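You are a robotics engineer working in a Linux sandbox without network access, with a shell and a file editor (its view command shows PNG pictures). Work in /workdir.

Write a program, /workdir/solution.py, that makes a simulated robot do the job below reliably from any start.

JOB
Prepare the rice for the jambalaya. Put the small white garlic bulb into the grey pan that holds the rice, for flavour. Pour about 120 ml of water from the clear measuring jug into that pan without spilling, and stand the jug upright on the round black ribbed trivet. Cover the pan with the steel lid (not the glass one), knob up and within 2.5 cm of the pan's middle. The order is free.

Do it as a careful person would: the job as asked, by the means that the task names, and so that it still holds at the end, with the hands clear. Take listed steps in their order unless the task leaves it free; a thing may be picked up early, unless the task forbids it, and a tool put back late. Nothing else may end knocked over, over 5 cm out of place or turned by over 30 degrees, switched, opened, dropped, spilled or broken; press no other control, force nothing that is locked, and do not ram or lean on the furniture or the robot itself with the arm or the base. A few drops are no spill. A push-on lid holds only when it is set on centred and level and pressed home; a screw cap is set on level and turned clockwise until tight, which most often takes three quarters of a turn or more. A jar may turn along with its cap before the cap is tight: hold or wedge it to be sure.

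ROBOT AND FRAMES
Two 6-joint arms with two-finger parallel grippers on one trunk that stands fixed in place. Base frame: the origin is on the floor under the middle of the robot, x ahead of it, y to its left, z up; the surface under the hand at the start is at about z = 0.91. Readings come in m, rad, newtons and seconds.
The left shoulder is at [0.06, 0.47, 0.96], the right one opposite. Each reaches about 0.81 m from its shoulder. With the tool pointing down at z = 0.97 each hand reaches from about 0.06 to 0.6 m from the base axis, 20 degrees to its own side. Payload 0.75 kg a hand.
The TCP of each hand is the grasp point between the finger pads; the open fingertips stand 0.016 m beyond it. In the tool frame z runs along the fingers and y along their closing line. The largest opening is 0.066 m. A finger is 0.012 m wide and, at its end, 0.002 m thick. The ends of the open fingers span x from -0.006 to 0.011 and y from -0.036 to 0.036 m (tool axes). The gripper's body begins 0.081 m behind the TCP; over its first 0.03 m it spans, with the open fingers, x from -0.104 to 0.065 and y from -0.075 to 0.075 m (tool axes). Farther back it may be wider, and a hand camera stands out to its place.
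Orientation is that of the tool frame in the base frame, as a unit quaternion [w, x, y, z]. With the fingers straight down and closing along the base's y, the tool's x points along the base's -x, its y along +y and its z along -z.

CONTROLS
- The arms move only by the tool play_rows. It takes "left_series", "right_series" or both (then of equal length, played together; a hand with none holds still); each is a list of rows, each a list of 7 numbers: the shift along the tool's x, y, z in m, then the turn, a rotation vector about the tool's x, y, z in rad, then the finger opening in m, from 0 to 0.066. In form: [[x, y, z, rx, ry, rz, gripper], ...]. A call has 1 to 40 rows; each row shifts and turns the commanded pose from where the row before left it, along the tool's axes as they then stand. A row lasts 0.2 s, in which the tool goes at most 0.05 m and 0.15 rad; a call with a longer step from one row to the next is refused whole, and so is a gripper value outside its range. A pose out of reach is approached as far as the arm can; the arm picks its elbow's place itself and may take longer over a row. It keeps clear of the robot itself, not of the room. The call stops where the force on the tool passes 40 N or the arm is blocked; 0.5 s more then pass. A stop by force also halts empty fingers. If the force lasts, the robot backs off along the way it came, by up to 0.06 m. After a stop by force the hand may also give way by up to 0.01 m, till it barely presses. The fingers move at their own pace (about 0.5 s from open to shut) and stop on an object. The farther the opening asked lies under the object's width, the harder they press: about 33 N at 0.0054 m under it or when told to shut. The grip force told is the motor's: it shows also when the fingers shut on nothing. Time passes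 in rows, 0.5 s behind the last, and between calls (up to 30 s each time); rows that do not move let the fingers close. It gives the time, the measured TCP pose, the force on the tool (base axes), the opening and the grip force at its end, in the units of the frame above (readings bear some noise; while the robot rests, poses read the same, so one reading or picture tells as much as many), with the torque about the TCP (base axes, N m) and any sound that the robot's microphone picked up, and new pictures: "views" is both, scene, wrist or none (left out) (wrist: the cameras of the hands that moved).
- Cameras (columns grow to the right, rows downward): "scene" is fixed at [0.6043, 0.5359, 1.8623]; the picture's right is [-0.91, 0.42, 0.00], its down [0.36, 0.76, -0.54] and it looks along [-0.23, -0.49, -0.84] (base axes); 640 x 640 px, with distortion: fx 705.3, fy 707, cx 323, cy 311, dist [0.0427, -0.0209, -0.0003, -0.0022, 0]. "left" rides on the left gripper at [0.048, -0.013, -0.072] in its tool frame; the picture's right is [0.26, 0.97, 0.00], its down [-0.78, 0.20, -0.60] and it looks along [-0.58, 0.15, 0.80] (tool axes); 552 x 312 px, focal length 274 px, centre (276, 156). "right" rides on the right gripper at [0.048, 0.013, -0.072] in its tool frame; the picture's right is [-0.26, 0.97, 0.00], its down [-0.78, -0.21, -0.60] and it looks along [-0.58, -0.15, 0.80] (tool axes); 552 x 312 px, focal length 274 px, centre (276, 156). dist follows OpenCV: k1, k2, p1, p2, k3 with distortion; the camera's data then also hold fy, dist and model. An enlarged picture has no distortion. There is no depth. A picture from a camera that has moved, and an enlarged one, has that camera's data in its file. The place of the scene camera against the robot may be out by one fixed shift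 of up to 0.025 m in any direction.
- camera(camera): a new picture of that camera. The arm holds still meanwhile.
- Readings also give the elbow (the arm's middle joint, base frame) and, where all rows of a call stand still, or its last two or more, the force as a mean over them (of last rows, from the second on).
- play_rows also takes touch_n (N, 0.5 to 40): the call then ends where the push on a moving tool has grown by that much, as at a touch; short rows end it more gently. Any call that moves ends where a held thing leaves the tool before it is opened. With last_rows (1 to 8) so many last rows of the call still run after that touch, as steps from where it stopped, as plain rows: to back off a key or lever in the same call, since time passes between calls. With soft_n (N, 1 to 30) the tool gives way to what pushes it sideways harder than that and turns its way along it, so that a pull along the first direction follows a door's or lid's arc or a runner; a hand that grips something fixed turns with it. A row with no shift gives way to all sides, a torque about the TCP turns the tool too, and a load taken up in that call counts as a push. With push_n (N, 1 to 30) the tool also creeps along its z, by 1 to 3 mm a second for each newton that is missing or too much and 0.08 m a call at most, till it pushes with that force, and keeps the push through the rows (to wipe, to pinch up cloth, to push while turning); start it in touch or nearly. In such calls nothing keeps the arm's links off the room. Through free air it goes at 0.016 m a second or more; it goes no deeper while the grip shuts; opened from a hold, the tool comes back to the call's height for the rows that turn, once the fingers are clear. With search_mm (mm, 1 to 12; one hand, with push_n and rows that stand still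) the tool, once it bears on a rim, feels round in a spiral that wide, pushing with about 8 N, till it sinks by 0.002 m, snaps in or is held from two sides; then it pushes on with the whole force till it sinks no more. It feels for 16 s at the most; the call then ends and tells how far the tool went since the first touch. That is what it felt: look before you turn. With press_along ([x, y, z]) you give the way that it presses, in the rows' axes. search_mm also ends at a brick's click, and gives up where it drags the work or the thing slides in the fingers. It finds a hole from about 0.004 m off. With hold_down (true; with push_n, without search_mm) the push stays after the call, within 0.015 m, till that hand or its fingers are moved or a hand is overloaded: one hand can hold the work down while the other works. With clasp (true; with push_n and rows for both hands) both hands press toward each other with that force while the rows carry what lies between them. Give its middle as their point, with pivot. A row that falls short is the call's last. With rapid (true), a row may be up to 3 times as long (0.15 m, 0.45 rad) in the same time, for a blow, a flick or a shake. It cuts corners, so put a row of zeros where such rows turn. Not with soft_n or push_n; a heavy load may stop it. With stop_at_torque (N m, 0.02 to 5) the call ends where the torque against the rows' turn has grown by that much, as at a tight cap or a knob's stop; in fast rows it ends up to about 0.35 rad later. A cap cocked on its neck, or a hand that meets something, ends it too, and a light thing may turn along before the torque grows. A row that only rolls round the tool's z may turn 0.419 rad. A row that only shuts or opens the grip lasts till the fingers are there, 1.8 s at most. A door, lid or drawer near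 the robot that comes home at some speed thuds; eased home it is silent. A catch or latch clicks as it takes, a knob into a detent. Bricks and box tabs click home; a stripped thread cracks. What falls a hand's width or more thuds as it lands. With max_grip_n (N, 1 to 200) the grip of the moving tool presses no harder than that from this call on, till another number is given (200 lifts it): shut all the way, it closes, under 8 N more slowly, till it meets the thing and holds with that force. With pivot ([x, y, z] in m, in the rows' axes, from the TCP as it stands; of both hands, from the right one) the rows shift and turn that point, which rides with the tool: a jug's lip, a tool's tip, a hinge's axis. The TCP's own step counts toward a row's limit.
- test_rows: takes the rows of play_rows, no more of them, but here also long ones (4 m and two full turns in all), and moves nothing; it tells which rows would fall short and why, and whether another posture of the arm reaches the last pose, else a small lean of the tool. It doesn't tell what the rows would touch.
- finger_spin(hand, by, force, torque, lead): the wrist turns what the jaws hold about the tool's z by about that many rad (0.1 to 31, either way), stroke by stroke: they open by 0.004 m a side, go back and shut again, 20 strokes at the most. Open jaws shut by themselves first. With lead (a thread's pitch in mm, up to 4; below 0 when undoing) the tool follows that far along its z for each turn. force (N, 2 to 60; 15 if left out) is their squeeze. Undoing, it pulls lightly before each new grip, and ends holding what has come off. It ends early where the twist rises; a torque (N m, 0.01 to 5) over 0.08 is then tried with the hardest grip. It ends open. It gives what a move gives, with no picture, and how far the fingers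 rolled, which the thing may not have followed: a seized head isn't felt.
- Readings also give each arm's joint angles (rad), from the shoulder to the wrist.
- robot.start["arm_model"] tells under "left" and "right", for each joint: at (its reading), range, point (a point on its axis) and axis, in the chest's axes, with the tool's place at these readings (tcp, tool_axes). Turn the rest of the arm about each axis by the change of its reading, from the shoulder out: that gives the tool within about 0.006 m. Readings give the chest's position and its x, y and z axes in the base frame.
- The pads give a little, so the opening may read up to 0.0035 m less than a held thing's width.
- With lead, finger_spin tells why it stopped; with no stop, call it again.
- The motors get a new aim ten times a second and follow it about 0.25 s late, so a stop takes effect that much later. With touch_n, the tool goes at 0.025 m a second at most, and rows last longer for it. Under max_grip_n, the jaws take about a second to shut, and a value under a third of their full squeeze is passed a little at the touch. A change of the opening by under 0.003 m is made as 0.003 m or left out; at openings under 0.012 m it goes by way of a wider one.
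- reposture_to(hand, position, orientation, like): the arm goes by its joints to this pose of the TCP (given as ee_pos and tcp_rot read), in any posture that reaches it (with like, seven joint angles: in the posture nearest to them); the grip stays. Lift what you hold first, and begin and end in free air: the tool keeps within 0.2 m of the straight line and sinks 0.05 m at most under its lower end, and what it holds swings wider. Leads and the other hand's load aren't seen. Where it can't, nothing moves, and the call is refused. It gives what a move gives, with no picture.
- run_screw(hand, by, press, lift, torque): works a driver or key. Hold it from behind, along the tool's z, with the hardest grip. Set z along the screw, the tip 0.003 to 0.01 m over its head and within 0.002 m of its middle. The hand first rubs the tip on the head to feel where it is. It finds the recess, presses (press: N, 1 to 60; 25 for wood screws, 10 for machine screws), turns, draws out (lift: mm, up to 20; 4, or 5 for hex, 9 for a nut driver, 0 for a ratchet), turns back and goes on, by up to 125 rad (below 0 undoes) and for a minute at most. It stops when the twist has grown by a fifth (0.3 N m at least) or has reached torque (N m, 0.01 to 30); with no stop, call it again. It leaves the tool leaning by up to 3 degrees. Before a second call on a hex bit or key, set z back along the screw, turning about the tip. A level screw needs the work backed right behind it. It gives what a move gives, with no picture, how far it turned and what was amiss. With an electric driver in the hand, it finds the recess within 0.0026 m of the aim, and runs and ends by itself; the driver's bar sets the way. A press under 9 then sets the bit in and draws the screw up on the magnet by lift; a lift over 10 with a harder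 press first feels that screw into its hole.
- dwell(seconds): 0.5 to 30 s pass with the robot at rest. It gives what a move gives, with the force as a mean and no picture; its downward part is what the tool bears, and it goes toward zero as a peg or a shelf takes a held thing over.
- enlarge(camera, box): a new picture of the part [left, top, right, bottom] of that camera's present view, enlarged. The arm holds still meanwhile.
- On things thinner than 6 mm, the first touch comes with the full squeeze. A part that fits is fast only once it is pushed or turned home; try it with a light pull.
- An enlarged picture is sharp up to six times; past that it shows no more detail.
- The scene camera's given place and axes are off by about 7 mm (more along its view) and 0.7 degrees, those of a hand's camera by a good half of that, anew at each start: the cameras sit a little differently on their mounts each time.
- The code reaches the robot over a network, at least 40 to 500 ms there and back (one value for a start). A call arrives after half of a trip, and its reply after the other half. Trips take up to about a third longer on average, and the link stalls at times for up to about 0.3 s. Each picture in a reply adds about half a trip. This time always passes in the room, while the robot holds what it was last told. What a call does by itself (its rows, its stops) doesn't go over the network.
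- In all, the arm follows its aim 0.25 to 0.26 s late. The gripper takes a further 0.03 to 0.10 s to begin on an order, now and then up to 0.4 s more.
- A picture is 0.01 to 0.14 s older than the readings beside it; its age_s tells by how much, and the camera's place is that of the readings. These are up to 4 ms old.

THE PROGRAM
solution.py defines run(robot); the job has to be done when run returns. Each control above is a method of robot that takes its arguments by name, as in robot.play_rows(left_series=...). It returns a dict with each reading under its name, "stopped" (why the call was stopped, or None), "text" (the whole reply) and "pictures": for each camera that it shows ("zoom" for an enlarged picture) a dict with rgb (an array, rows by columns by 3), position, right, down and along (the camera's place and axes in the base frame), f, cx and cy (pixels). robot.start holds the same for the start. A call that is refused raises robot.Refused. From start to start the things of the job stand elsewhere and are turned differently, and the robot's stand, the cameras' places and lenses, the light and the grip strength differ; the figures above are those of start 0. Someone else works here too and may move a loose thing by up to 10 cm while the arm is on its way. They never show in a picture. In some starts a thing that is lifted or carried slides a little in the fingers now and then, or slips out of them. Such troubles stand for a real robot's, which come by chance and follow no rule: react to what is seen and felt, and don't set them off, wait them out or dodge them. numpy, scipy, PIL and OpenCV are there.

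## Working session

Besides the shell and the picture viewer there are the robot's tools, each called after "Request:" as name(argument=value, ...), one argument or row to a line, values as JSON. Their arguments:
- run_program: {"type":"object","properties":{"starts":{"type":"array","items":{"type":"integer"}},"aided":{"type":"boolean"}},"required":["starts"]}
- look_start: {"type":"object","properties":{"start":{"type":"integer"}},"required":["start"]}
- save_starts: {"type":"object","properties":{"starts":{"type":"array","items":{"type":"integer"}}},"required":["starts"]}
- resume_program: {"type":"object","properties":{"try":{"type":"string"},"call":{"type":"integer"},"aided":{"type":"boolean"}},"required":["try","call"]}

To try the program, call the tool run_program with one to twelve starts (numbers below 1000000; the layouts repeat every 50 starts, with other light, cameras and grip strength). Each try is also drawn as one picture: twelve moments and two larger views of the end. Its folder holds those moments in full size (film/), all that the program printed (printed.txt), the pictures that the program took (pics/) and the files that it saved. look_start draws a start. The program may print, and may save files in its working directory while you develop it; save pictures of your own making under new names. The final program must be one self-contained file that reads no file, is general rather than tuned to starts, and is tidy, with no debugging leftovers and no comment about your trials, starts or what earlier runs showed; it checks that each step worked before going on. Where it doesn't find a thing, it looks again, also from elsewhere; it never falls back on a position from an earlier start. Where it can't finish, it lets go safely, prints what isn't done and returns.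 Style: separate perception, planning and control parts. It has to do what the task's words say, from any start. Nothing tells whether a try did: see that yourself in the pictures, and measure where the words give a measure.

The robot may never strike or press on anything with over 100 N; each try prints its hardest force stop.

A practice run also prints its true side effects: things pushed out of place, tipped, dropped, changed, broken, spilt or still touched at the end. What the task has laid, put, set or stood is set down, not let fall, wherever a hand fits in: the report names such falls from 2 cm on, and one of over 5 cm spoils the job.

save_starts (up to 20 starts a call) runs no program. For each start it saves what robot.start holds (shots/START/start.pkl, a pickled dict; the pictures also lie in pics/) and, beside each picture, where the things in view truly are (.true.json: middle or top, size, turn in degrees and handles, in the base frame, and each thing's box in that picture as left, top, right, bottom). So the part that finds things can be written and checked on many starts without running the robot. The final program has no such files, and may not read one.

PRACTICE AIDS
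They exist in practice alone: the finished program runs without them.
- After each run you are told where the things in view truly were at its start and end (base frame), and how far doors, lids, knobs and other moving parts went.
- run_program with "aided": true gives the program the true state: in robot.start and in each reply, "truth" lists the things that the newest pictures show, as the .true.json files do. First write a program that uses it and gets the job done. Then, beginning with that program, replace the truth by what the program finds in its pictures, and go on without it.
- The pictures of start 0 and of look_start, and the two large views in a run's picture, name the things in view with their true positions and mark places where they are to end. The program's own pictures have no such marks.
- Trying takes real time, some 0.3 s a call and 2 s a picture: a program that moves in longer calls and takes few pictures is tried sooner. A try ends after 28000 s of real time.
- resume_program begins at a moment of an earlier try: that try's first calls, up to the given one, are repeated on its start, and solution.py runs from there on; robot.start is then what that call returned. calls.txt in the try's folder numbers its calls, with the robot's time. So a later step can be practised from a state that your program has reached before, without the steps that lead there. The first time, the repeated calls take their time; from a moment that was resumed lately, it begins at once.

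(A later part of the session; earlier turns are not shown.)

```bash
cd /workdir; cat src/p5_plan.py
```

```text
# ======================================================================================
# Planning: kinematics, clearance and the choice of poses
# ======================================================================================

UPPER_ARM, FOREARM, HAND_LENGTH, ELBOW_BEND = 0.3059, 0.3, 0.1997, 0.1965
JOINT_LOW = np.array([-2.96, -1.815, 0.035, -2.96, -1.83, -2.96])
JOINT_HIGH = np.array([2.96, 1.22, 3.1, 2.96, 2.199, 2.96])
FULL_REACH = 0.601  # from shoulder to wrist
EASY_REACH = {"left": 0.582, "right": 0.545}  # the right arm has the jug to bear
PAN_SPANS = {0.55: 0.0, 0.57: 0.4, 0.585: 0.7, 0.597: 0.7}  # reaches into the pan, and what each costs
TRAVEL_HEIGHT = COUNTER + 0.22  # of an empty hand
CARRY_HEIGHT = COUNTER + PAN_HEIGHT + 0.04  # of the underside of a carried thing
FULLY_OPEN = 0.066
WRIST_GIVE = rad(35)  # under the jug, for each metre of lever
HOVER = 0.04  # the height from which a thing is lowered
PAD = np.array([0.003, 0.0, 0.0])  # the middle between the finger pads, in the tool frame
AWKWARD = 3.0  # a plan that costs more is worth a detour
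WATER_WANTED, TRIAL_POUR = 120, 65
LAST_NOD = rad(9)  # the end of the jug's tilt, in which the water runs
SIDE_SIGN = {"left": 1, "right": -1}


def shoulder_of(side):
    return np.array([0.06, 0.47 * SIDE_SIGN[side], 0.96])


def tool_axes(heading, lean):
    """Fingers that close level, swung from straight down toward a heading."""
    return yawed(heading) @ np.diag([-1.0, 1.0, -1.0]) @ turn([0, -lean, 0])


def gripping(point, heading, lean, beyond=0.0):
    """The tool pose that has its pads on a point, or some way beyond it."""
    axes = tool_axes(heading, lean)
    return Pose(point - axes @ PAD, axes).advanced(beyond)


def parking_pose(side):
    return Pose(np.array([0.23, 0.58 * SIDE_SIGN[side], COUNTER + 0.27]), tool_axes(0.0, 0.0))


def joint_angles(side, places, axes):
    """Joint angles for many tool poses, with the wrist bent forward, and the wrist's place from the shoulder."""
    wrist = places - axes[:, :, 2] * HAND_LENGTH - shoulder_of(side)
    span = np.clip(np.linalg.norm(wrist, axis=1), 0.05, UPPER_ARM + FOREARM - 1e-6)
    swing = np.arctan2(wrist[:, 1], wrist[:, 0])
    lift = (np.arctan2(np.hypot(wrist[:, 0], wrist[:, 1]), wrist[:, 2]) - ELBOW_BEND
            - np.arccos((UPPER_ARM ** 2 + span ** 2 - FOREARM ** 2) / (2 * UPPER_ARM * span)))
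    elbow = np.pi + ELBOW_BEND - np.arccos((UPPER_ARM ** 2 + FOREARM ** 2 - span ** 2) / (2 * UPPER_ARM * FOREARM))
    rest = Rotation.from_euler("ZY", np.column_stack([swing, lift + elbow])).inv().as_matrix() @ axes
    roll, spin = np.arctan2(rest[:, 1, 2], rest[:, 0, 2]), np.arctan2(rest[:, 2, 1], -rest[:, 2, 0])
    pitch, mirror = np.arccos(np.clip(rest[:, 2, 2], -1, 1)), -SIDE_SIGN[side]
    return np.column_stack([mirror * swing, lift, elbow, mirror * roll, pitch, mirror * spin]), wrist


def joints_of(side, poses):
    return joint_angles(side, np.array([pose.at for pose in poses]), np.array([pose.axes for pose in poses]))[0]


def wrist_reach(lift, elbow):
    """How far the wrist lies out from the shoulder and above it."""
    upper, fore = lift + ELBOW_BEND, lift + elbow
    return UPPER_ARM * np.sin(upper) + FOREARM * np.sin(fore), UPPER_ARM * np.cos(upper) + FOREARM * np.cos(fore)


def with_arm_at(side, pose, lift, elbow):
    """A tool pose shifted so that shoulder and elbow stand at these angles."""
    out, up = wrist_reach(lift, elbow)
    swing = bearing(pose.advanced(-HAND_LENGTH).at - shoulder_of(side))
    return Pose(shoulder_of(side) + out * level_direction(swing) + up * UP, pose.axes).advanced(HAND_LENGTH)


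def leant(pose, wrist, shoulder, span):
    """A tool pose leant about the fingers' closing line, so that its wrist lies at a span from the shoulder."""
    along, out = unit(pose.at - wrist), pose.at - shoulder
    ahead, aside = along @ out, np.cross(pose.axes[:, 1], along) @ out
    needed = (out @ out + HAND_LENGTH ** 2 - span ** 2) / (2 * HAND_LENGTH * np.hypot(ahead, aside))
    angle = np.arctan2(aside, ahead) - np.sign(aside) * np.arccos(np.clip(needed, -1, 1))
    return pose.turned(turn(angle * pose.axes[:, 1]), pose.at)


def tool_poses(side, joints):
    """The tool poses for many sets of joint angles, with the elbow kept from straightening out."""
    mirror = -SIDE_SIGN[side]
    swing, lift, elbow, roll, pitch, spin = np.multiply(joints, [mirror, 1, 1, mirror, 1, mirror]).T
    excess = np.maximum(ELBOW_BEND + 0.1 - elbow, 0)
    lift, elbow = lift - excess / 2, elbow + excess
    out, up = wrist_reach(lift, elbow)
    axes = (Rotation.from_euler("ZY", np.column_stack([swing, lift + elbow]))
            * Rotation.from_euler("ZYZ", np.column_stack([roll, pitch, spin]))).as_matrix()
    wrist = np.column_stack([out * np.cos(swing), out * np.sin(swing), up]) + shoulder_of(side)
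    return [Pose(at, each).advanced(HAND_LENGTH) for at, each in zip(wrist, axes)]


def in_steps(route, distance, angle):
    """Places and axes along a route of poses, no farther apart than a distance and an angle."""
    places, axes = [route[0].at[None]], [route[0].axes[None]]
    for a, b in zip(route, route[1:]):
        swing = rotvec_of(b.axes @ a.axes.T)
        count = int(max(np.linalg.norm(b.at - a.at) / distance, np.linalg.norm(swing) / angle)) + 1
        shares = np.arange(1, count + 1)[:, None] / count
        places.append(a.at + shares * (b.at - a.at))
        axes.append(Rotation.from_rotvec(shares * swing).as_matrix() @ a.axes)
    return np.concatenate(places), np.concatenate(axes)


def penalty(value, fine, fatal):
    """Nothing while a value is fine, up to 1 as it nears the fatal one, and infinite beyond."""
    share = (value - fine) / (fatal - fine)
    return np.inf if share > 1 else max(share, 0.0) ** 2


@lru_cache(maxsize=None)
def hand_points(opening):
    """Points along all edges of the hand's blocks."""
    edges = []
    for front, back in hand_blocks(opening):
        edges += [*zip(front, back), *zip(front, np.roll(front, 1, axis=0)), *zip(back, np.roll(back, 1, axis=0))]
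    return np.concatenate([line(a, b, int(np.linalg.norm(b - a) / 0.012) + 2) for a, b in edges])


def clearance(points, obstacles):
    """The least distance from some points to upright cylinders and tubes on the counter."""
    least = np.inf
    for obstacle in obstacles:
        radial = np.hypot(points[..., 0] - obstacle.x, points[..., 1] - obstacle.y)
        beside = np.maximum(radial - obstacle.radius, obstacle.hollow - radial)
        above = points[..., 2] - COUNTER - obstacle.top
        gaps = np.hypot(np.maximum(beside, 0), np.maximum(above, 0)) + np.minimum(np.maximum(beside, above), 0)
        least = min(least, gaps.min())
    return least


@dataclass(frozen=True)
class Grip:
    """A way to hold a thing."""
    shape: Shape
    opening: float  # of the fingers when they are clear of it
    thinnest: float  # the least width of a hold; the jug's wall is too thin to be felt


AROUND_GARLIC, BY_KNOB = Grip(GARLIC, FULLY_OPEN, 0.03), Grip(LID, FULLY_OPEN, 0.015)
BY_HANDLE, BY_RIM = Grip(JUG, 0.031, 0.003), Grip(JUG, 0.036, -np.inf)


@dataclass
class Load:
    """A thing in the fingers."""
    grip: Grip
    held_at: np.ndarray  # the TCP in the thing's frame
    axes: np.ndarray  # the thing's axes in the tool frame

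    @classmethod
    def taken(cls, grip, thing, tool):
        """The jug turns in the grip till its handle lies flat on the pads, and its weight bends the wrist."""
        if grip is BY_HANDLE:
            thing = thing.turned(yawed(wrapped(2 * (bearing(tool.axes[:, 1]) - thing.yaw)) / 2), tool.at)
        if grip.shape is JUG:
            thing = thing.turned(turn(WRIST_GIVE * np.cross(UP, thing.at - tool.advanced(-0.1).at)), tool.at)
        return cls(grip, thing.inverse()(tool.at), tool.axes.T @ thing.axes)

    @property
    def shape(self):
        return self.grip.shape

    @property
    def opening(self):
        return self.grip.opening

    @property
    def in_tool(self):
        return Pose(-self.axes @ self.held_at, self.axes)

    def tool_for(self, thing):
        return thing @ self.in_tool.inverse()


@dataclass
class Plan:
    cost: float
    route: list  # tool poses; the last is the goal
    grip: Grip = None  # that is to be taken at the goal


def cheapest(plans):
    return min(plans, key=lambda plan: plan.cost)


def pouring_pose(pan, heading, tilt):
    """The jug, tilted about its lip, which comes in over the pan as the jug's belly lifts."""
    degrees = np.degrees(tilt)
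    back = np.interp(degrees, [0, 25, 45], [0.125, 0.08, 0.025])
    height = np.interp(degrees, [0, 25, 42, 60], [0.135, 0.125, 0.092, 0.065])
    axes = yawed(heading) @ turn([0, -tilt, 0])
    return Pose(pan.at + back * level_direction(heading) + UP * (PAN_HEIGHT + height) - axes @ JUG_LIP, axes)


def water_kept(tilt):
    """How much water the jug can hold at a tilt."""
    heights = np.linspace(JUG_FLOOR, JUG_HEIGHT, 200)
    radii = 0.0474 + 0.07 * heights
    chord = np.clip((-0.064 + (JUG_HEIGHT - heights) / np.tan(tilt)) / radii, -1, 1)
    areas = radii ** 2 * (np.arcsin(chord) + chord * np.sqrt(1 - chord ** 2) + np.pi / 2)
    return 1e6 * areas.mean() * (JUG_HEIGHT - JUG_FLOOR)


@lru_cache(maxsize=None)
def tilt_keeping(volume):
    tilts = rad(np.arange(85.0, 15.0, -0.5))
    return np.interp(volume, [water_kept(tilt) for tilt in tilts], tilts)


class Dosing:
    """Chooses the tilt for each round of pouring from what the rounds before it have given."""

    def __init__(self, volume):
        self.at_first, self.rounds = volume, 0
        self.start_over(volume)

    def start_over(self, volume):
        """Forget what was learnt about the tilt, as that holds for one grip only."""
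        self.volume, self.last_tilt, self.tilt_error = volume, None, None

    @property
    def missing(self):
        return WATER_WANTED - (self.at_first - self.volume)

    @property
    def enough(self):
        """A few millilitres may be missing, and a few more after many rounds."""
        return self.missing < 6 + self.rounds / 2

    def note(self, volume, tilt):
        """Enter what the jug holds after a round that went to this tilt."""
        error = tilt_keeping(volume) - tilt
        if self.volume - volume > 12:
            self.tilt_error = error
        elif self.tilt_error is not None:
            self.tilt_error = min(self.tilt_error, error)
        self.volume, self.last_tilt, self.rounds = volume, tilt, self.rounds + 1

    def next_tilt(self):
        if self.tilt_error is not None:
            return tilt_keeping(self.volume - self.missing) - self.tilt_error
        if self.last_tilt:
            return self.last_tilt + rad(2.5) * min(self.missing / TRIAL_POUR, 1)
        return tilt_keeping(self.volume - min(self.missing, TRIAL_POUR)) - rad(1)


class Planner:
    """Chooses routes for one arm among the things as they now stand."""

    def __init__(self, side, offset, twist, world, eye):
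        self.side, self.offset, self.twist, self.world, self.eye = side, offset, twist, world, eye
        self.shoulder, self.easy_reach = shoulder_of(side) + offset, EASY_REACH[side]

    def strain(self, places, axes):
        joints, wrist = joint_angles(self.side, places - self.offset, axes @ self.twist.T)
        jumps = np.abs(np.diff(joints, axis=0, prepend=joints[:1]))
        span = np.linalg.norm(wrist, axis=1).max()
        stretch = penalty(span, self.easy_reach, FULL_REACH) * 100 * (FULL_REACH - self.easy_reach)
        return (stretch + 0.3 * penalty(span, 0.5, FULL_REACH)
                + penalty(np.hypot(wrist[:, 0], wrist[:, 1]).min(), 0.18, 0.11)
                + penalty(np.minimum(joints - JOINT_LOW, JOINT_HIGH - joints).min(), 0.3, 0.05)
                + 2 * penalty(joints[:, 4].min(), 0.5, 0.15) + penalty(jumps.max(), 0.5, 1.0) + 0.015 * jumps.sum())

    def cost(self, route, opening, load=None, besides=None, room=0.035):
        """How awkward a route is for the arm, and how close it takes hand and load to other things."""
        places, axes = in_steps(route, 0.025, 0.12)
        cost = self.strain(places, axes)
        if cost == np.inf:
            return cost
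        points = hand_points(opening)
        if load:
            points = np.concatenate([points, load.in_tool(load.shape.hull)])
        points = (points @ axes.transpose(0, 2, 1) + places[:, None]).astype(np.float32)
        obstacles = self.world.obstacles(besides=load.shape if load else besides)
        lowest = points[:, :len(hand_points(opening)), 2].min() - COUNTER
        return cost + 2 * penalty(clearance(points, obstacles), room, 0.002) + penalty(lowest, 0.008, 0.0)

    def heading_to(self, place):
        return bearing(place - self.shoulder)

    def wrist_of(self, pose):
        return pose(-HAND_LENGTH * self.twist[2])

    def overreach(self, pose):
        """How much too far out the wrist lies for an easy reach."""
        wrist = self.wrist_of(pose) - self.shoulder
        return max(np.hypot(wrist[0], wrist[1]) - np.sqrt(max(self.easy_reach ** 2 - wrist[2] ** 2, 0.04)), 0.0)

    def raised(self, pose, rise):
        """A pose lifted, and drawn toward the shoulder as far as an easy reach needs."""
        pose = pose.shifted(UP * max(rise, 0.0))
        return pose.shifted(-self.overreach(pose) * level_direction(self.heading_to(self.wrist_of(pose))))

    def between(self, a, b):
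        """Poses on the way from one to another that keep within an easy reach."""
        return [self.raised(a.towards(b, share), 0.0) for share in (0.25, 0.5, 0.75)]

    def reaching(self, point, heading, span):
        """The most upright tool pose at a point that has the wrist within a span of the shoulder."""
        pose = gripping(point, heading, 0.0)
        wrist = self.wrist_of(pose)
        return leant(pose, wrist, self.shoulder, min(span, np.linalg.norm(wrist - self.shoulder)))

    def viewpoint(self, point, mount):
        """A pose from which the hand's camera looks down at a point."""
        axes = tool_axes(self.heading_to(point), rad(6))
        pose = Pose(point - axes @ (mount.at + 0.29 * mount.axes[:, 2]), axes)
        return self.raised(pose, TRAVEL_HEIGHT - pose.at[2])

    def travel(self, start, goal):
        """A route for the empty hand, over everything; it may turn the hand first or last."""
        up, over = (self.raised(pose, TRAVEL_HEIGHT - pose.at[2]) for pose in (start, goal))
        halfway = (up.at + over.at) / 2
        vias = [self.between(up, over)] + [[self.raised(Pose(halfway, tool_axes(self.heading_to(halfway) + rad(swing), rad(35))), 0)]
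                       for swing in (-60, 0, 60)]
        routes = [[start, up, *via, over, goal] for via in vias]
        return cheapest(Plan(self.cost(route[1:], FULLY_OPEN, room=0.02), route) for route in routes)

    def lift(self, tool, load):
        rise = CARRY_HEIGHT - (tool @ load.in_tool)(load.shape.hull)[:, 2].min()
        return [tool, tool.shifted(UP * np.clip(rise, 0, 0.015)), self.raised(tool, rise)]

    def carry(self, start, goal, load):
        """A route with a load, which first goes up over the other things.

        A hand that is nearly level may dip on the way, so that the wrist never straightens out.
        """
        *rising, up = self.lift(start, load)
        over = self.lift(goal, load)[-1]
        vias = self.between(up, over)
        routes = [[up, *vias, over, goal], [up, goal]]
        if load.grip is BY_HANDLE:
            dip = Pose(np.zeros(3), turn([0, rad(16), 0]))
            routes.append([up, *(self.raised(via @ dip, 0.01) for via in vias), over, goal])
        return cheapest(Plan(self.cost(route, load.opening, load), rising + route) for route in routes)

    def grasp_cost(self, grip, thing, approach):
        """The cost of the way in and of the lift, with the load that it gives."""
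        load = Load.taken(grip, thing, approach[-1])
        cost = self.cost(approach, grip.opening, besides=grip.shape)
        return cost + self.cost(self.lift(approach[-1], load), grip.opening, load), load

    def best_grasp(self, start, grip, approaches, afterwards):
        """Of several (cost, approach) pairs, the one that best suits the way there and what follows."""
        rated = []
        for bias, approach in approaches:
            cost, load = self.grasp_cost(grip, self.world[grip.shape], approach)
            rated.append((bias + cost, approach, load))
        best = Plan(np.inf, [])
        for cost, approach, load in sorted(rated, key=lambda each: each[0]):
            if cost >= best.cost:
                break
            way = self.travel(start, approach[0])
            if cost + way.cost < best.cost:
                later = afterwards(self.lift(approach[-1], load)[-1], load)
                best = cheapest([best, Plan(cost + way.cost + later, way.route[:-1] + approach, grip)])
        return best

    def approaches_from_above(self, point, leans, beyond):
        for lean in rad(leans):
            for swing in rad([0, -20, 20, -40, 40, -65, 65]):
                grasp = gripping(point, self.heading_to(point) + swing, lean, beyond(lean))
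                yield 0.3 * lean + 0.1 * abs(swing), [grasp.advanced(-0.11), grasp.advanced(-0.04), grasp]

    @staticmethod
    def approaches_to_handle(jug, swings=(6, 11, 16), leans=(57, 63, 69, 76, 83)):
        """The fingers swoop in from the side, to close on the flat faces of the handle."""
        point = jug(handle_middle(0.096))
        for side, swing, lean in product((1, -1), rad(swings), rad(leans)):
            heading = jug.yaw + side * (np.pi / 2 + swing)
            grasp = gripping(point, heading, lean, 0.006)
            yield (abs(lean - rad(67)) + 3 * abs(swing - rad(11)),
                   [gripping(point, heading, lean - rad(28), -0.125), grasp.advanced(-0.045), grasp])

    @staticmethod
    def approaches_to_rim(jug):
        """The fingers come down astride the jug's wall, clear of spout and handle."""
        for angle, side, lean in product(rad([55, 90, 125, -55, -90, -125]), (1, -1), rad([4, 25, 45])):
            outward = level_direction(jug.yaw + angle)
            point = jug.at + 0.058 * outward + UP * (JUG_HEIGHT - 0.018)
            grasp = gripping(point, bearing(outward) + side * np.pi / 2, lean)
            grasp = grasp.turned(turn(0.067 * np.cross(UP, outward)), point)
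            yield lean, [grasp.shifted(UP * 0.075), grasp.shifted(UP * 0.045), grasp]

    def garlic_grasp(self, start):
        """The very fingertips take the garlic, so as to get it deep into the pan."""
        waist = self.world[GARLIC](UP * GARLIC_WAIST)
        approaches = self.approaches_from_above(waist, [10, 25, 40, 55], lambda lean: -0.007)
        return self.best_grasp(start, AROUND_GARLIC, approaches, lambda tool, load: 0.0)

    def lid_grasp(self, start):
        """The fingers take the knob as deep as the lid's dome lets them."""
        knob, leans = self.world[LID](UP * KNOB_UNDERSIDE), [15, 25, 35, 43, 50, 56, 62, 68]
        approaches = self.approaches_from_above(knob, leans, lambda lean: 0.007 * np.sin(lean) ** 2)
        return self.best_grasp(start, BY_KNOB, approaches,
                               lambda tool, load: self.set_down(tool, load, self.world.lid_seat).cost)

    def cost_of_watering(self, tool, load):
        pour = self.pour(tool, load)
        return pour.cost + self.set_down(pour.route[-1], load, self.world.jug_seat).cost

    def jug_grasp(self, start):
        """By the handle; or, if that is hard to get at, first by the rim, to stand the jug in a handier way."""
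        jug = self.world[JUG]
        plan = self.best_grasp(start, BY_HANDLE, self.approaches_to_handle(jug), self.cost_of_watering)
        if plan.cost < AWKWARD:
            return plan
        stands = self.handy_stands(jug.at)
        by_rim = self.best_grasp(start, BY_RIM, self.approaches_to_rim(jug),
                                 lambda tool, load: 1.5 + self.restand(tool, load, stands).cost)
        return cheapest([plan, by_rim])

    def handy_stands(self, place):
        """Ways for the jug to stand, no nearer to the counter's edge than a place, and the cost of going on from them."""
        shifts = [np.zeros(3)] + [0.06 * level_direction(angle) for angle in rad([-90, -45, 0, 45, 90])]
        jugs = [Pose(place + shift, yawed(heading)) for shift, heading in product(shifts, rad(np.arange(0, 360, 20)))]
        jugs = [jug for jug in jugs if clearance(jug(JUG.hull), self.world.obstacles(besides=JUG)) > 0.03]
        stands = []
        for lean in (63, 83):
            rated = [(*self.grasp_cost(BY_HANDLE, jug, approach), jug, approach[-1])
                     for jug in jugs for _, approach in self.approaches_to_handle(jug, [11], [lean])]
            rated = [(cost + 3 * level_distance(jug.at, place), load, jug, tool)
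                     for cost, load, jug, tool in rated if cost < np.inf]
            stands += [(cost + self.cost_of_watering(self.lift(tool, load)[-1], load), jug)
                       for cost, load, jug, tool in sorted(rated, key=lambda each: each[0])[:10]]
        return stands

    def restand(self, start, load, stands):
        """The route that turns the jug, just above the counter, to the handiest of some stands."""
        held, plans = start @ load.in_tool, [Plan(np.inf, [start])]
        for cost, stand in stands:
            hover = stand.shifted(UP * HOVER)
            route = [start] + [load.tool_for(held.towards(hover, share)) for share in np.linspace(0.2, 1, 5)]
            plans.append(Plan(cost + self.cost(route, load.opening, load) + self.cost_of_leaving(route[-1], load), route))
        return cheapest(plans)

    def deepest_in_pan(self, resting, heading, span):
        """The lowest pose over a point in the pan at which the hand, even if a little off, misses the rim."""
        play = np.array([[-0.004], [0.0], [0.004]]) * level_direction(heading)
        obstacles = self.world.obstacles(besides=GARLIC)
        for height in np.arange(0.0, PAN_HEIGHT, 0.003):
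            pose = self.reaching(resting + UP * height, heading, span)
            if clearance(pose(hand_points(FULLY_OPEN)) + play[:, None], obstacles) > 0:
                break
        return pose

    def into_pan(self, start, load):
        """The route over the pan, and down to the lowest place that the hand can take the garlic to.

        The elbow stays as it is on the way down. The hand goes deeper when the arm is stretched,
        and, if it has to lean far, when it is rolled over by half a turn.
        """
        pan, up, plans = self.world[PAN], self.lift(start, load), []
        floor = pan.at + UP * (PAN_FLOOR + load.held_at[2])
        for swing, (span, bias), aside in product(rad([0, 25, -25, 171, -171, 162, -162]), PAN_SPANS.items(),
                                                  np.arange(-0.024, 0.025, 0.008)):
            heading = self.heading_to(pan.at) + swing
            shift = aside * level_direction(heading)
            bottom = self.deepest_in_pan(floor + shift, heading, span)
            entry = self.reaching(pan.at + shift + UP * (PAN_HEIGHT + 0.07), heading,
                                  np.linalg.norm(self.wrist_of(bottom) - self.shoulder))
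            cost = bias + 5 * abs(aside) + 0.25 * start.gap_to(entry)[1] + ((bottom.at[2] - floor[2]) / 0.012) ** 2
            plans.append(Plan(cost, [*up, *self.between(up[-1], entry), entry, bottom]))
        best = Plan(np.inf, [])
        for plan in sorted(plans, key=lambda plan: plan.cost):
            if plan.cost < best.cost:
                best = cheapest([best, Plan(plan.cost + self.cost(plan.route[2:-1], FULLY_OPEN, load), plan.route)])
        return best

    def peek_at_pan(self, entry, mount):
        """A pose near the entry from which the hand's camera looks down at the rim all round the garlic, or None."""
        sight = entry.axes @ mount.axes[:, 2]
        if sight[2] > -0.88:
            return None
        return self.raised(Pose(self.world[PAN](UP * PAN_HEIGHT) + sight * 0.06 / sight[2], entry.axes), 0)

    def hidden_share(self, tool, thing, shape):
        """How much of a held thing the hand hides from the scene camera."""
        rays = thing(shape.hull) - self.eye
        hand = tool(hand_points(BY_HANDLE.opening)) - self.eye
        along = rays @ hand.T / np.linalg.norm(rays, axis=1)[:, None]
        aside = (hand ** 2).sum(axis=1) - along ** 2
        return ((aside < 0.018 ** 2) & (along < np.linalg.norm(rays, axis=1)[:, None])).any(axis=1).mean()

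    def nodded(self, tool, load, heading, tilt):
        """The tool pose that gives the jug a tilt while the wrist stays where it is."""
        pose = load.tool_for(pouring_pose(self.world[PAN], heading, tilt))
        return pose.shifted(self.wrist_of(tool) - self.wrist_of(pose))

    def tipping(self, load, heading, tilt):
        """Tool poses from the upright jug to where a last nod of the wrist alone brings it to a tilt."""
        poses = []
        for share in np.linspace(0, 1, 5):
            ahead = load.tool_for(pouring_pose(self.world[PAN], heading, share * tilt - share * LAST_NOD / 3))
            poses.append(self.nodded(ahead, load, heading, share * (tilt - LAST_NOD)))
        return poses

    def pour(self, start, load):
        """The route to the place beside the pan from which the jug is best tipped."""
        plans, tilt = [], tilt_keeping((self.world.water or 300) - WATER_WANTED) + rad(3)
        for heading in rad(np.arange(0, 360, 12)):
            sweep = self.tipping(load, heading, tilt)
            cost = self.cost(sweep + [self.nodded(sweep[-1], load, heading, tilt)], load.opening, load, room=0.012)
            if cost < np.inf:
                way, jug = self.carry(start, sweep[0], load), sweep[0] @ load.in_tool
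                plans.append(Plan(cost + way.cost + self.hidden_share(sweep[0], jug, JUG), way.route))
        return cheapest(plans + [Plan(np.inf, [start])])

    def cost_of_leaving(self, hover, load):
        """The cost of lowering a load from a hovering pose and drawing the hand back."""
        down = hover.shifted(-UP * HOVER)
        return self.cost([hover, down, down.advanced(-0.07)], load.opening, besides=load.shape, room=0.025)

    def set_down(self, start, load, seat):
        """The route to a pose just over a seat, with the thing turned so that the hand can leave."""
        plans = [Plan(np.inf, [start])]
        for heading in rad(np.arange(0, 360, 12)):
            hover = load.tool_for(Pose(seat + UP * HOVER, yawed(heading)))
            cost = self.cost_of_leaving(hover, load)
            if cost < np.inf:
                way = self.carry(start, hover, load)
                plans.append(Plan(cost + way.cost, way.route))
        return cheapest(plans)
```

```bash
cd /workdir; cat src/p6_arm.py
```

```text
# ======================================================================================
# Control: one arm
# ======================================================================================

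ROW_TIME, MOST_ROWS, ROW_SHIFT, ROW_TURN = 0.2, 40, 0.048, 0.145
BRISK, STEADY, GENTLE = (0.16, 0.6), (0.1, 0.45), (0.035, 0.2)  # speeds of shift and of turn
# How far the joints trail their commands, turning backward and forward, and how a full jug adds to it.
FRICTION = np.array([[0.0, -0.036, -0.008, -0.003, -0.011, 0.0], [0.0, 0.0, 0.009, 0.005, 0.002, 0.0]])
JUG_SAG = np.array([0.0, -0.015, -0.007, 0.0, 0.0, 0.0])
NUDGE = np.array([0.002, 0.008, 0.004, 0.003, 0.003, 0.003])  # what a joint that sticks is given more
# With the elbow straighter than this, shoulder and elbow must not work against each other,
# or their friction adds up to what reads as a hard push.
STRETCHED, STRETCHED_WITH_JUG, WELL_BENT = 0.95, 1.3, 1.5


def eased(route, speed):
    """One pose for each row along a route, with a soft start and a soft end."""
    places, axes = in_steps(route, speed[0] * ROW_TIME / 4, speed[1] * ROW_TIME / 4)
    index, last, poses = 0, len(places) - 1, []
    while index < last:
        index += min(4, len(poses) + 1, max((last - index + 1) // 2, 1))
        poses.append(Pose(places[index], axes[index]))
    return poses


def strokes(side, route, stretched, sway):
    """A route cut into strokes in which shoulder and elbow of a stretched arm take turns.

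    The hand rises first and sinks afterwards, so it strays upward only, by a sway of the elbow at most.
    """
    done, ahead = [[route[0]]], list(route[1:])
    while ahead:
        a, b = done[-1][-1], ahead[0]
        begin, end = joints_of(side, [a, b])[:, 1:3]
        rise, sink = np.maximum([begin - end, end - begin], 0) @ [2, 1]
        tight = min(begin[1], end[1]) < stretched
        if tight and (min(rise, sink) > sway or a.gap_to(b)[0] > 0.06):
            ahead.insert(0, a.towards(b, 0.5))
        elif tight and min(rise, sink) > 0.004:
            top = with_arm_at(side, a.towards(b, rise / (rise + sink)), *np.minimum(begin, end))
            done[-1].append(top)
            done += [[top, b], [ahead.pop(0)]]
        else:
            done[-1].append(ahead.pop(0))
    return [stroke for stroke in done if len(stroke) > 1]


class Leads:
    """How far each joint's command has to be ahead of it; every move teaches this anew."""

    def __init__(self):
        self.edges, self.stretched = FRICTION.copy(), STRETCHED

    def bear_jug(self):
        self.edges, self.stretched = self.edges + JUG_SAG, max(self.stretched, STRETCHED_WITH_JUG)

    @staticmethod
    def weights(joints):
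        """The shoulder's friction grows with the reach that it bears."""
        return np.array([1, max(wrist_reach(joints[1], joints[2])[0], 0.25) / 0.45, 1, 1, 1, 1])

    def along(self, path, lead):
        """Commands for a path of joint angles, which begins with this lead, and the way each joint turns last.

        Shoulder and elbow of a stretched arm lean the same way, and change sides together in a short halt.
        """
        turning, leaning, slack, commands = np.zeros(6), np.zeros(6), path[0], []
        for before, joints in zip(path, path[1:]):
            beyond = joints - slack - np.clip(joints - slack, -0.0015, 0.0015)
            leaned, slack = leaning, slack + beyond
            turning, leaning = (np.where(beyond == 0, last, np.sign(beyond)) for last in (turning, leaning))
            tight = joints[2] < self.stretched and beyond[1:3].any()
            if tight:
                leaning[1:3] = np.sign(beyond[1:3] @ [2, 1])
            share = 0.5 + leaning * np.where(leaning == turning, 0.5, 0.37)
            wanted = (self.edges[0] + share * (self.edges[1] - self.edges[0])) * self.weights(joints)
            change = (wanted - lead) * np.abs(leaning)
            if tight and (leaning != leaned)[1:3].any() and np.abs(change[1:3]).max() > 0.01:
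                commands += [before + lead + change / 2, before + lead + change]
                lead = lead + change
            else:
                lead = lead + np.clip(change, -0.03, 0.03)
            commands.append(joints + lead)
        return np.array(commands), turning

    def learn(self, path, turning, reached):
        """With the wrist nearly straight, roll and spin do the same, and only their sum tells anything."""
        error = wrapped(path[-1] - reached)
        doubtful = error[3] / (1 + (np.sin(reached[4]) / 0.3) ** 2)
        error = wrapped(error + doubtful * np.array([0, 0, 0, -1, 0, np.cos(reached[4])]))
        stuck = (np.abs(reached - path[0]) < 0.002) & (error * turning > 0.003)
        change = (0.8 * error + stuck * turning * NUDGE) / self.weights(reached)
        self.edges = np.clip(self.edges + change * [turning < 0, turning > 0], FRICTION - 0.045, FRICTION + 0.03)


class Arm:
    """Moves one hand by poses in the world.

    The motors' reading is off from the true pose by an offset and a twist, which sightings
    correct. The reading in turn trails the command, which the leads make up for.
    """

    def __init__(self, robot, side):
        self.robot, self.side = robot, side
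        self.read(robot.start)
        self.command, self.opening, self.leads = self.reading, FULLY_OPEN, Leads()
        self.offset, self.twist, self.may_lean = np.zeros(3), np.eye(3), False
        self.load, self.grip_width, self.offset_when_empty = None, 0.0, self.offset
        picture = robot.start["pictures"][side]
        self.reported_mount = self.reading.inverse() @ View.reported_camera(picture)
        self.mount = camera_mount(picture, self.reading, self.width)

    def read(self, reply):
        w, x, y, z = reply[f"{self.side}_tcp_rot"]
        self.reading = Pose(np.array(reply[f"{self.side}_ee_pos"]), Rotation.from_quat([x, y, z, w]).as_matrix())
        self.width = reply[f"{self.side}_gripper_width"]
        self.elbow = np.array(reply[f"{self.side}_elbow"])

    @property
    def tool(self):
        return Pose(self.reading.at + self.offset, self.reading.axes @ self.twist)

    @property
    def held(self):
        return self.tool @ self.load.in_tool

    def correct_to(self, tool):
        self.offset, self.twist = tool.at - self.reading.at, self.reading.axes.T @ tool.axes

    def correct_by_load(self, seen):
        """Correct the arm and the hold by the pose in which the held thing is seen."""
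        drop = (self.tool.at - seen(self.load.held_at))[2]
        self.load.held_at = self.load.held_at + UP * max(drop - 0.01, 0.0)
        self.correct_to(Pose(seen(self.load.held_at), self.tool.axes))
        self.load.axes = self.tool.axes.T @ seen.axes

    @property
    def joints(self):
        return joints_of(self.side, [self.reading])[0]

    def blocks(self):
        """Corners of the convex parts of arm and hand; the last four are the fingers'."""
        cube = 0.03 * np.array([[x, y, z] for x in (-1, 1) for y in (-1, 1) for z in (-1, 1)])
        joints = [self.tool.advanced(-HAND_LENGTH).at, self.elbow + self.offset, shoulder_of(self.side) + self.offset]
        return ([np.concatenate([a + cube, b + cube]) for a, b in zip(joints, joints[1:])]
                + [self.tool(block.reshape(-1, 3)) for block in hand_blocks(self.width)])

    def view(self):
        """A new picture from the hand's camera, without the fingers and what they hold."""
        picture = self.robot.camera(camera=self.side)["pictures"][self.side]
        self.reading = View.reported_camera(picture) @ self.reported_mount.inverse()
        view = View(picture, self.tool @ self.mount)
        for side in (1, -1):
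            view.hide(self.tool(np.concatenate([finger_corners(self.width, side, z) for z in (0.016, -0.045, -0.07)])))
        if self.load:
            view.hide(self.held(self.load.shape.hull))
        return view

    def rows_for(self, commands):
        rows = []
        for before, after in zip([self.command] + commands, commands):
            distance, angle = before.gap_to(after)
            count = int(max(distance / ROW_SHIFT, angle / ROW_TURN)) + 1
            for part in range(count):
                begin, end = (before.towards(after, share / count) for share in (part, part + 1))
                step = begin.inverse() @ end
                rows.append(([*step.at.tolist(), *rotvec_of(step.axes).tolist(), self.opening], end))
        return rows

    def play(self, commands):
        """Send rows through these commanded poses; gives the reason if they were cut short."""
        rows = self.rows_for(commands)
        for first in range(0, len(rows), MOST_ROWS):
            series, ends = zip(*rows[first:first + MOST_ROWS])
            reply = self.robot.play_rows(**{f"{self.side}_series": list(series)})
            self.read(reply)
            short = re.search(r"out of reach.*?row (\d+)", reply["text"])
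            reset = reply["stopped"] or "is now the measured" in reply["text"]
            self.command = self.reading if reset else ends[int(short[1]) - 1 if short else -1]
            hitch = reply["stopped"] or ((short or reset) and "out of reach")
            if self.load and self.width < min(0.4 * self.grip_width, self.load.grip.thinnest):
                raise Setback(f"the {self.forget_load().shape.name} slipped out of the fingers")
            if hitch:
                return hitch
        return None

    def follow(self, readings, learn):
        commanded, present, *ahead = joints_of(self.side, [self.command, self.reading] + readings)
        path = [present, *np.clip(ahead, JOINT_LOW + 0.04, JOINT_HIGH - 0.04)]
        commands, turning = self.leads.along(path, commanded - present)
        hitch = self.play(tool_poses(self.side, commands))
        if learn and not hitch:
            self.leads.learn(path, turning, self.joints)
        return hitch

    def hold_with(self, leads):
        """Stay in place, with leads that set no joint going."""
        self.play(tool_poses(self.side, [self.joints + leads * Leads.weights(self.joints)]) * 2)

    @contextmanager
    def leaning_freely(self):
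        """Meanwhile only the TCP follows the routes, and the hand leans as it must to keep the elbow still."""
        self.may_lean = True
        try:
            yield
        finally:
            self.may_lean = False

    def paced(self, route, speed):
        """One pose for each row along a route that begins with the present reading."""
        if not self.may_lean:
            return [pose for stroke in strokes(self.side, route, self.leads.stretched, 0.9 * speed[0])
                    for pose in eased(stroke, speed)]
        shoulder = shoulder_of(self.side)
        span = np.linalg.norm(self.reading.advanced(-HAND_LENGTH).at - shoulder)
        return [leant(pose, pose.advanced(-HAND_LENGTH).at, shoulder, span) for pose in eased(route, speed)]

    def move(self, route, speed, rest=1, learn=True):
        """Go along a route. A stop that the friction of a stretched arm may have set off is no reason to give up."""
        route = [Pose(pose.at - self.offset, pose.axes @ self.twist.T) for pose in route]
        for _ in range(4):
            route = [self.reading] + route
            readings = self.paced(route, speed)
            hitch = self.follow(readings + readings[-1:] * max(rest, 3 - len(readings)), learn)
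            if not hitch:
                return
            if self.joints[2] > WELL_BENT:
                break
            self.leads.stretched = max(self.leads.stretched, self.joints[2] + 0.15)
            self.hold_with(self.leads.edges.mean(axis=0))
            poses = eased(route, speed)
            gaps = [distance + 0.1 * angle for distance, angle in map(self.reading.gap_to, poses)]
            route = poses[int(np.argmin(gaps)) + 2:-1:3] + poses[-1:]
        raise Setback(f"the {self.side} arm did not get through: {hitch}")

    def settle(self, goal, tolerance):
        for _ in range(3):
            distance, angle = self.tool.gap_to(goal)
            if distance < tolerance and (self.may_lean or angle < 10 * tolerance):
                return
            self.move([goal], GENTLE)

    def go(self, route, speed, tolerance):
        self.move(route, speed)
        self.settle(route[-1], tolerance)
        distance, angle = self.tool.gap_to(route[-1])
        if distance > 0.02 + tolerance or angle > rad(9):
            raise Setback(f"the {self.side} hand did not get where it was sent")

    def sink(self, goal, farthest):
        """Go down to a goal, and on till something stops the hand, which shows as it stays behind; tells if it did."""
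        self.move([goal.shifted(UP * 0.018)], (0.045, 0.25), learn=False)
        free = self.tool.at[2] - goal.at[2] - 0.018
        for depth in np.arange(0.004, farthest, 0.007):
            self.move([goal.shifted(-UP * depth)], (0.02, 0.2), learn=False)
            if level_distance(self.tool.at, goal.at) > 0.025 or self.tool.gap_to(goal)[1] > rad(9):
                raise Setback(f"the {self.side} hand strayed on its way down")
            if self.tool.at[2] - goal.at[2] + depth - free > 0.005:
                return True
        return False

    def lower(self, goal):
        """Let the load down till something bears it, and rest it there."""
        if not self.sink(goal, 0.04):
            raise Setback(f"nothing bears the {self.load.shape.name}")
        self.hold_with(0.4 * FRICTION.sum(axis=0))

    def set_fingers(self, opening):
        self.opening = opening
        self.play([self.command])

    def grip(self, load):
        self.set_fingers(0.0)
        if self.width < load.grip.thinnest:
            raise Setback(f"the fingers missed the {load.shape.name}")
        self.load, self.grip_width, self.offset_when_empty = load, self.width, self.offset

    def forget_load(self):
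        load, self.load, self.offset, self.leads = self.load, None, self.offset_when_empty, Leads()
        self.opening = load.opening
        return load

    def release(self):
        self.forget_load()
        self.play([self.command])
        self.play([self.command] * 2)
```

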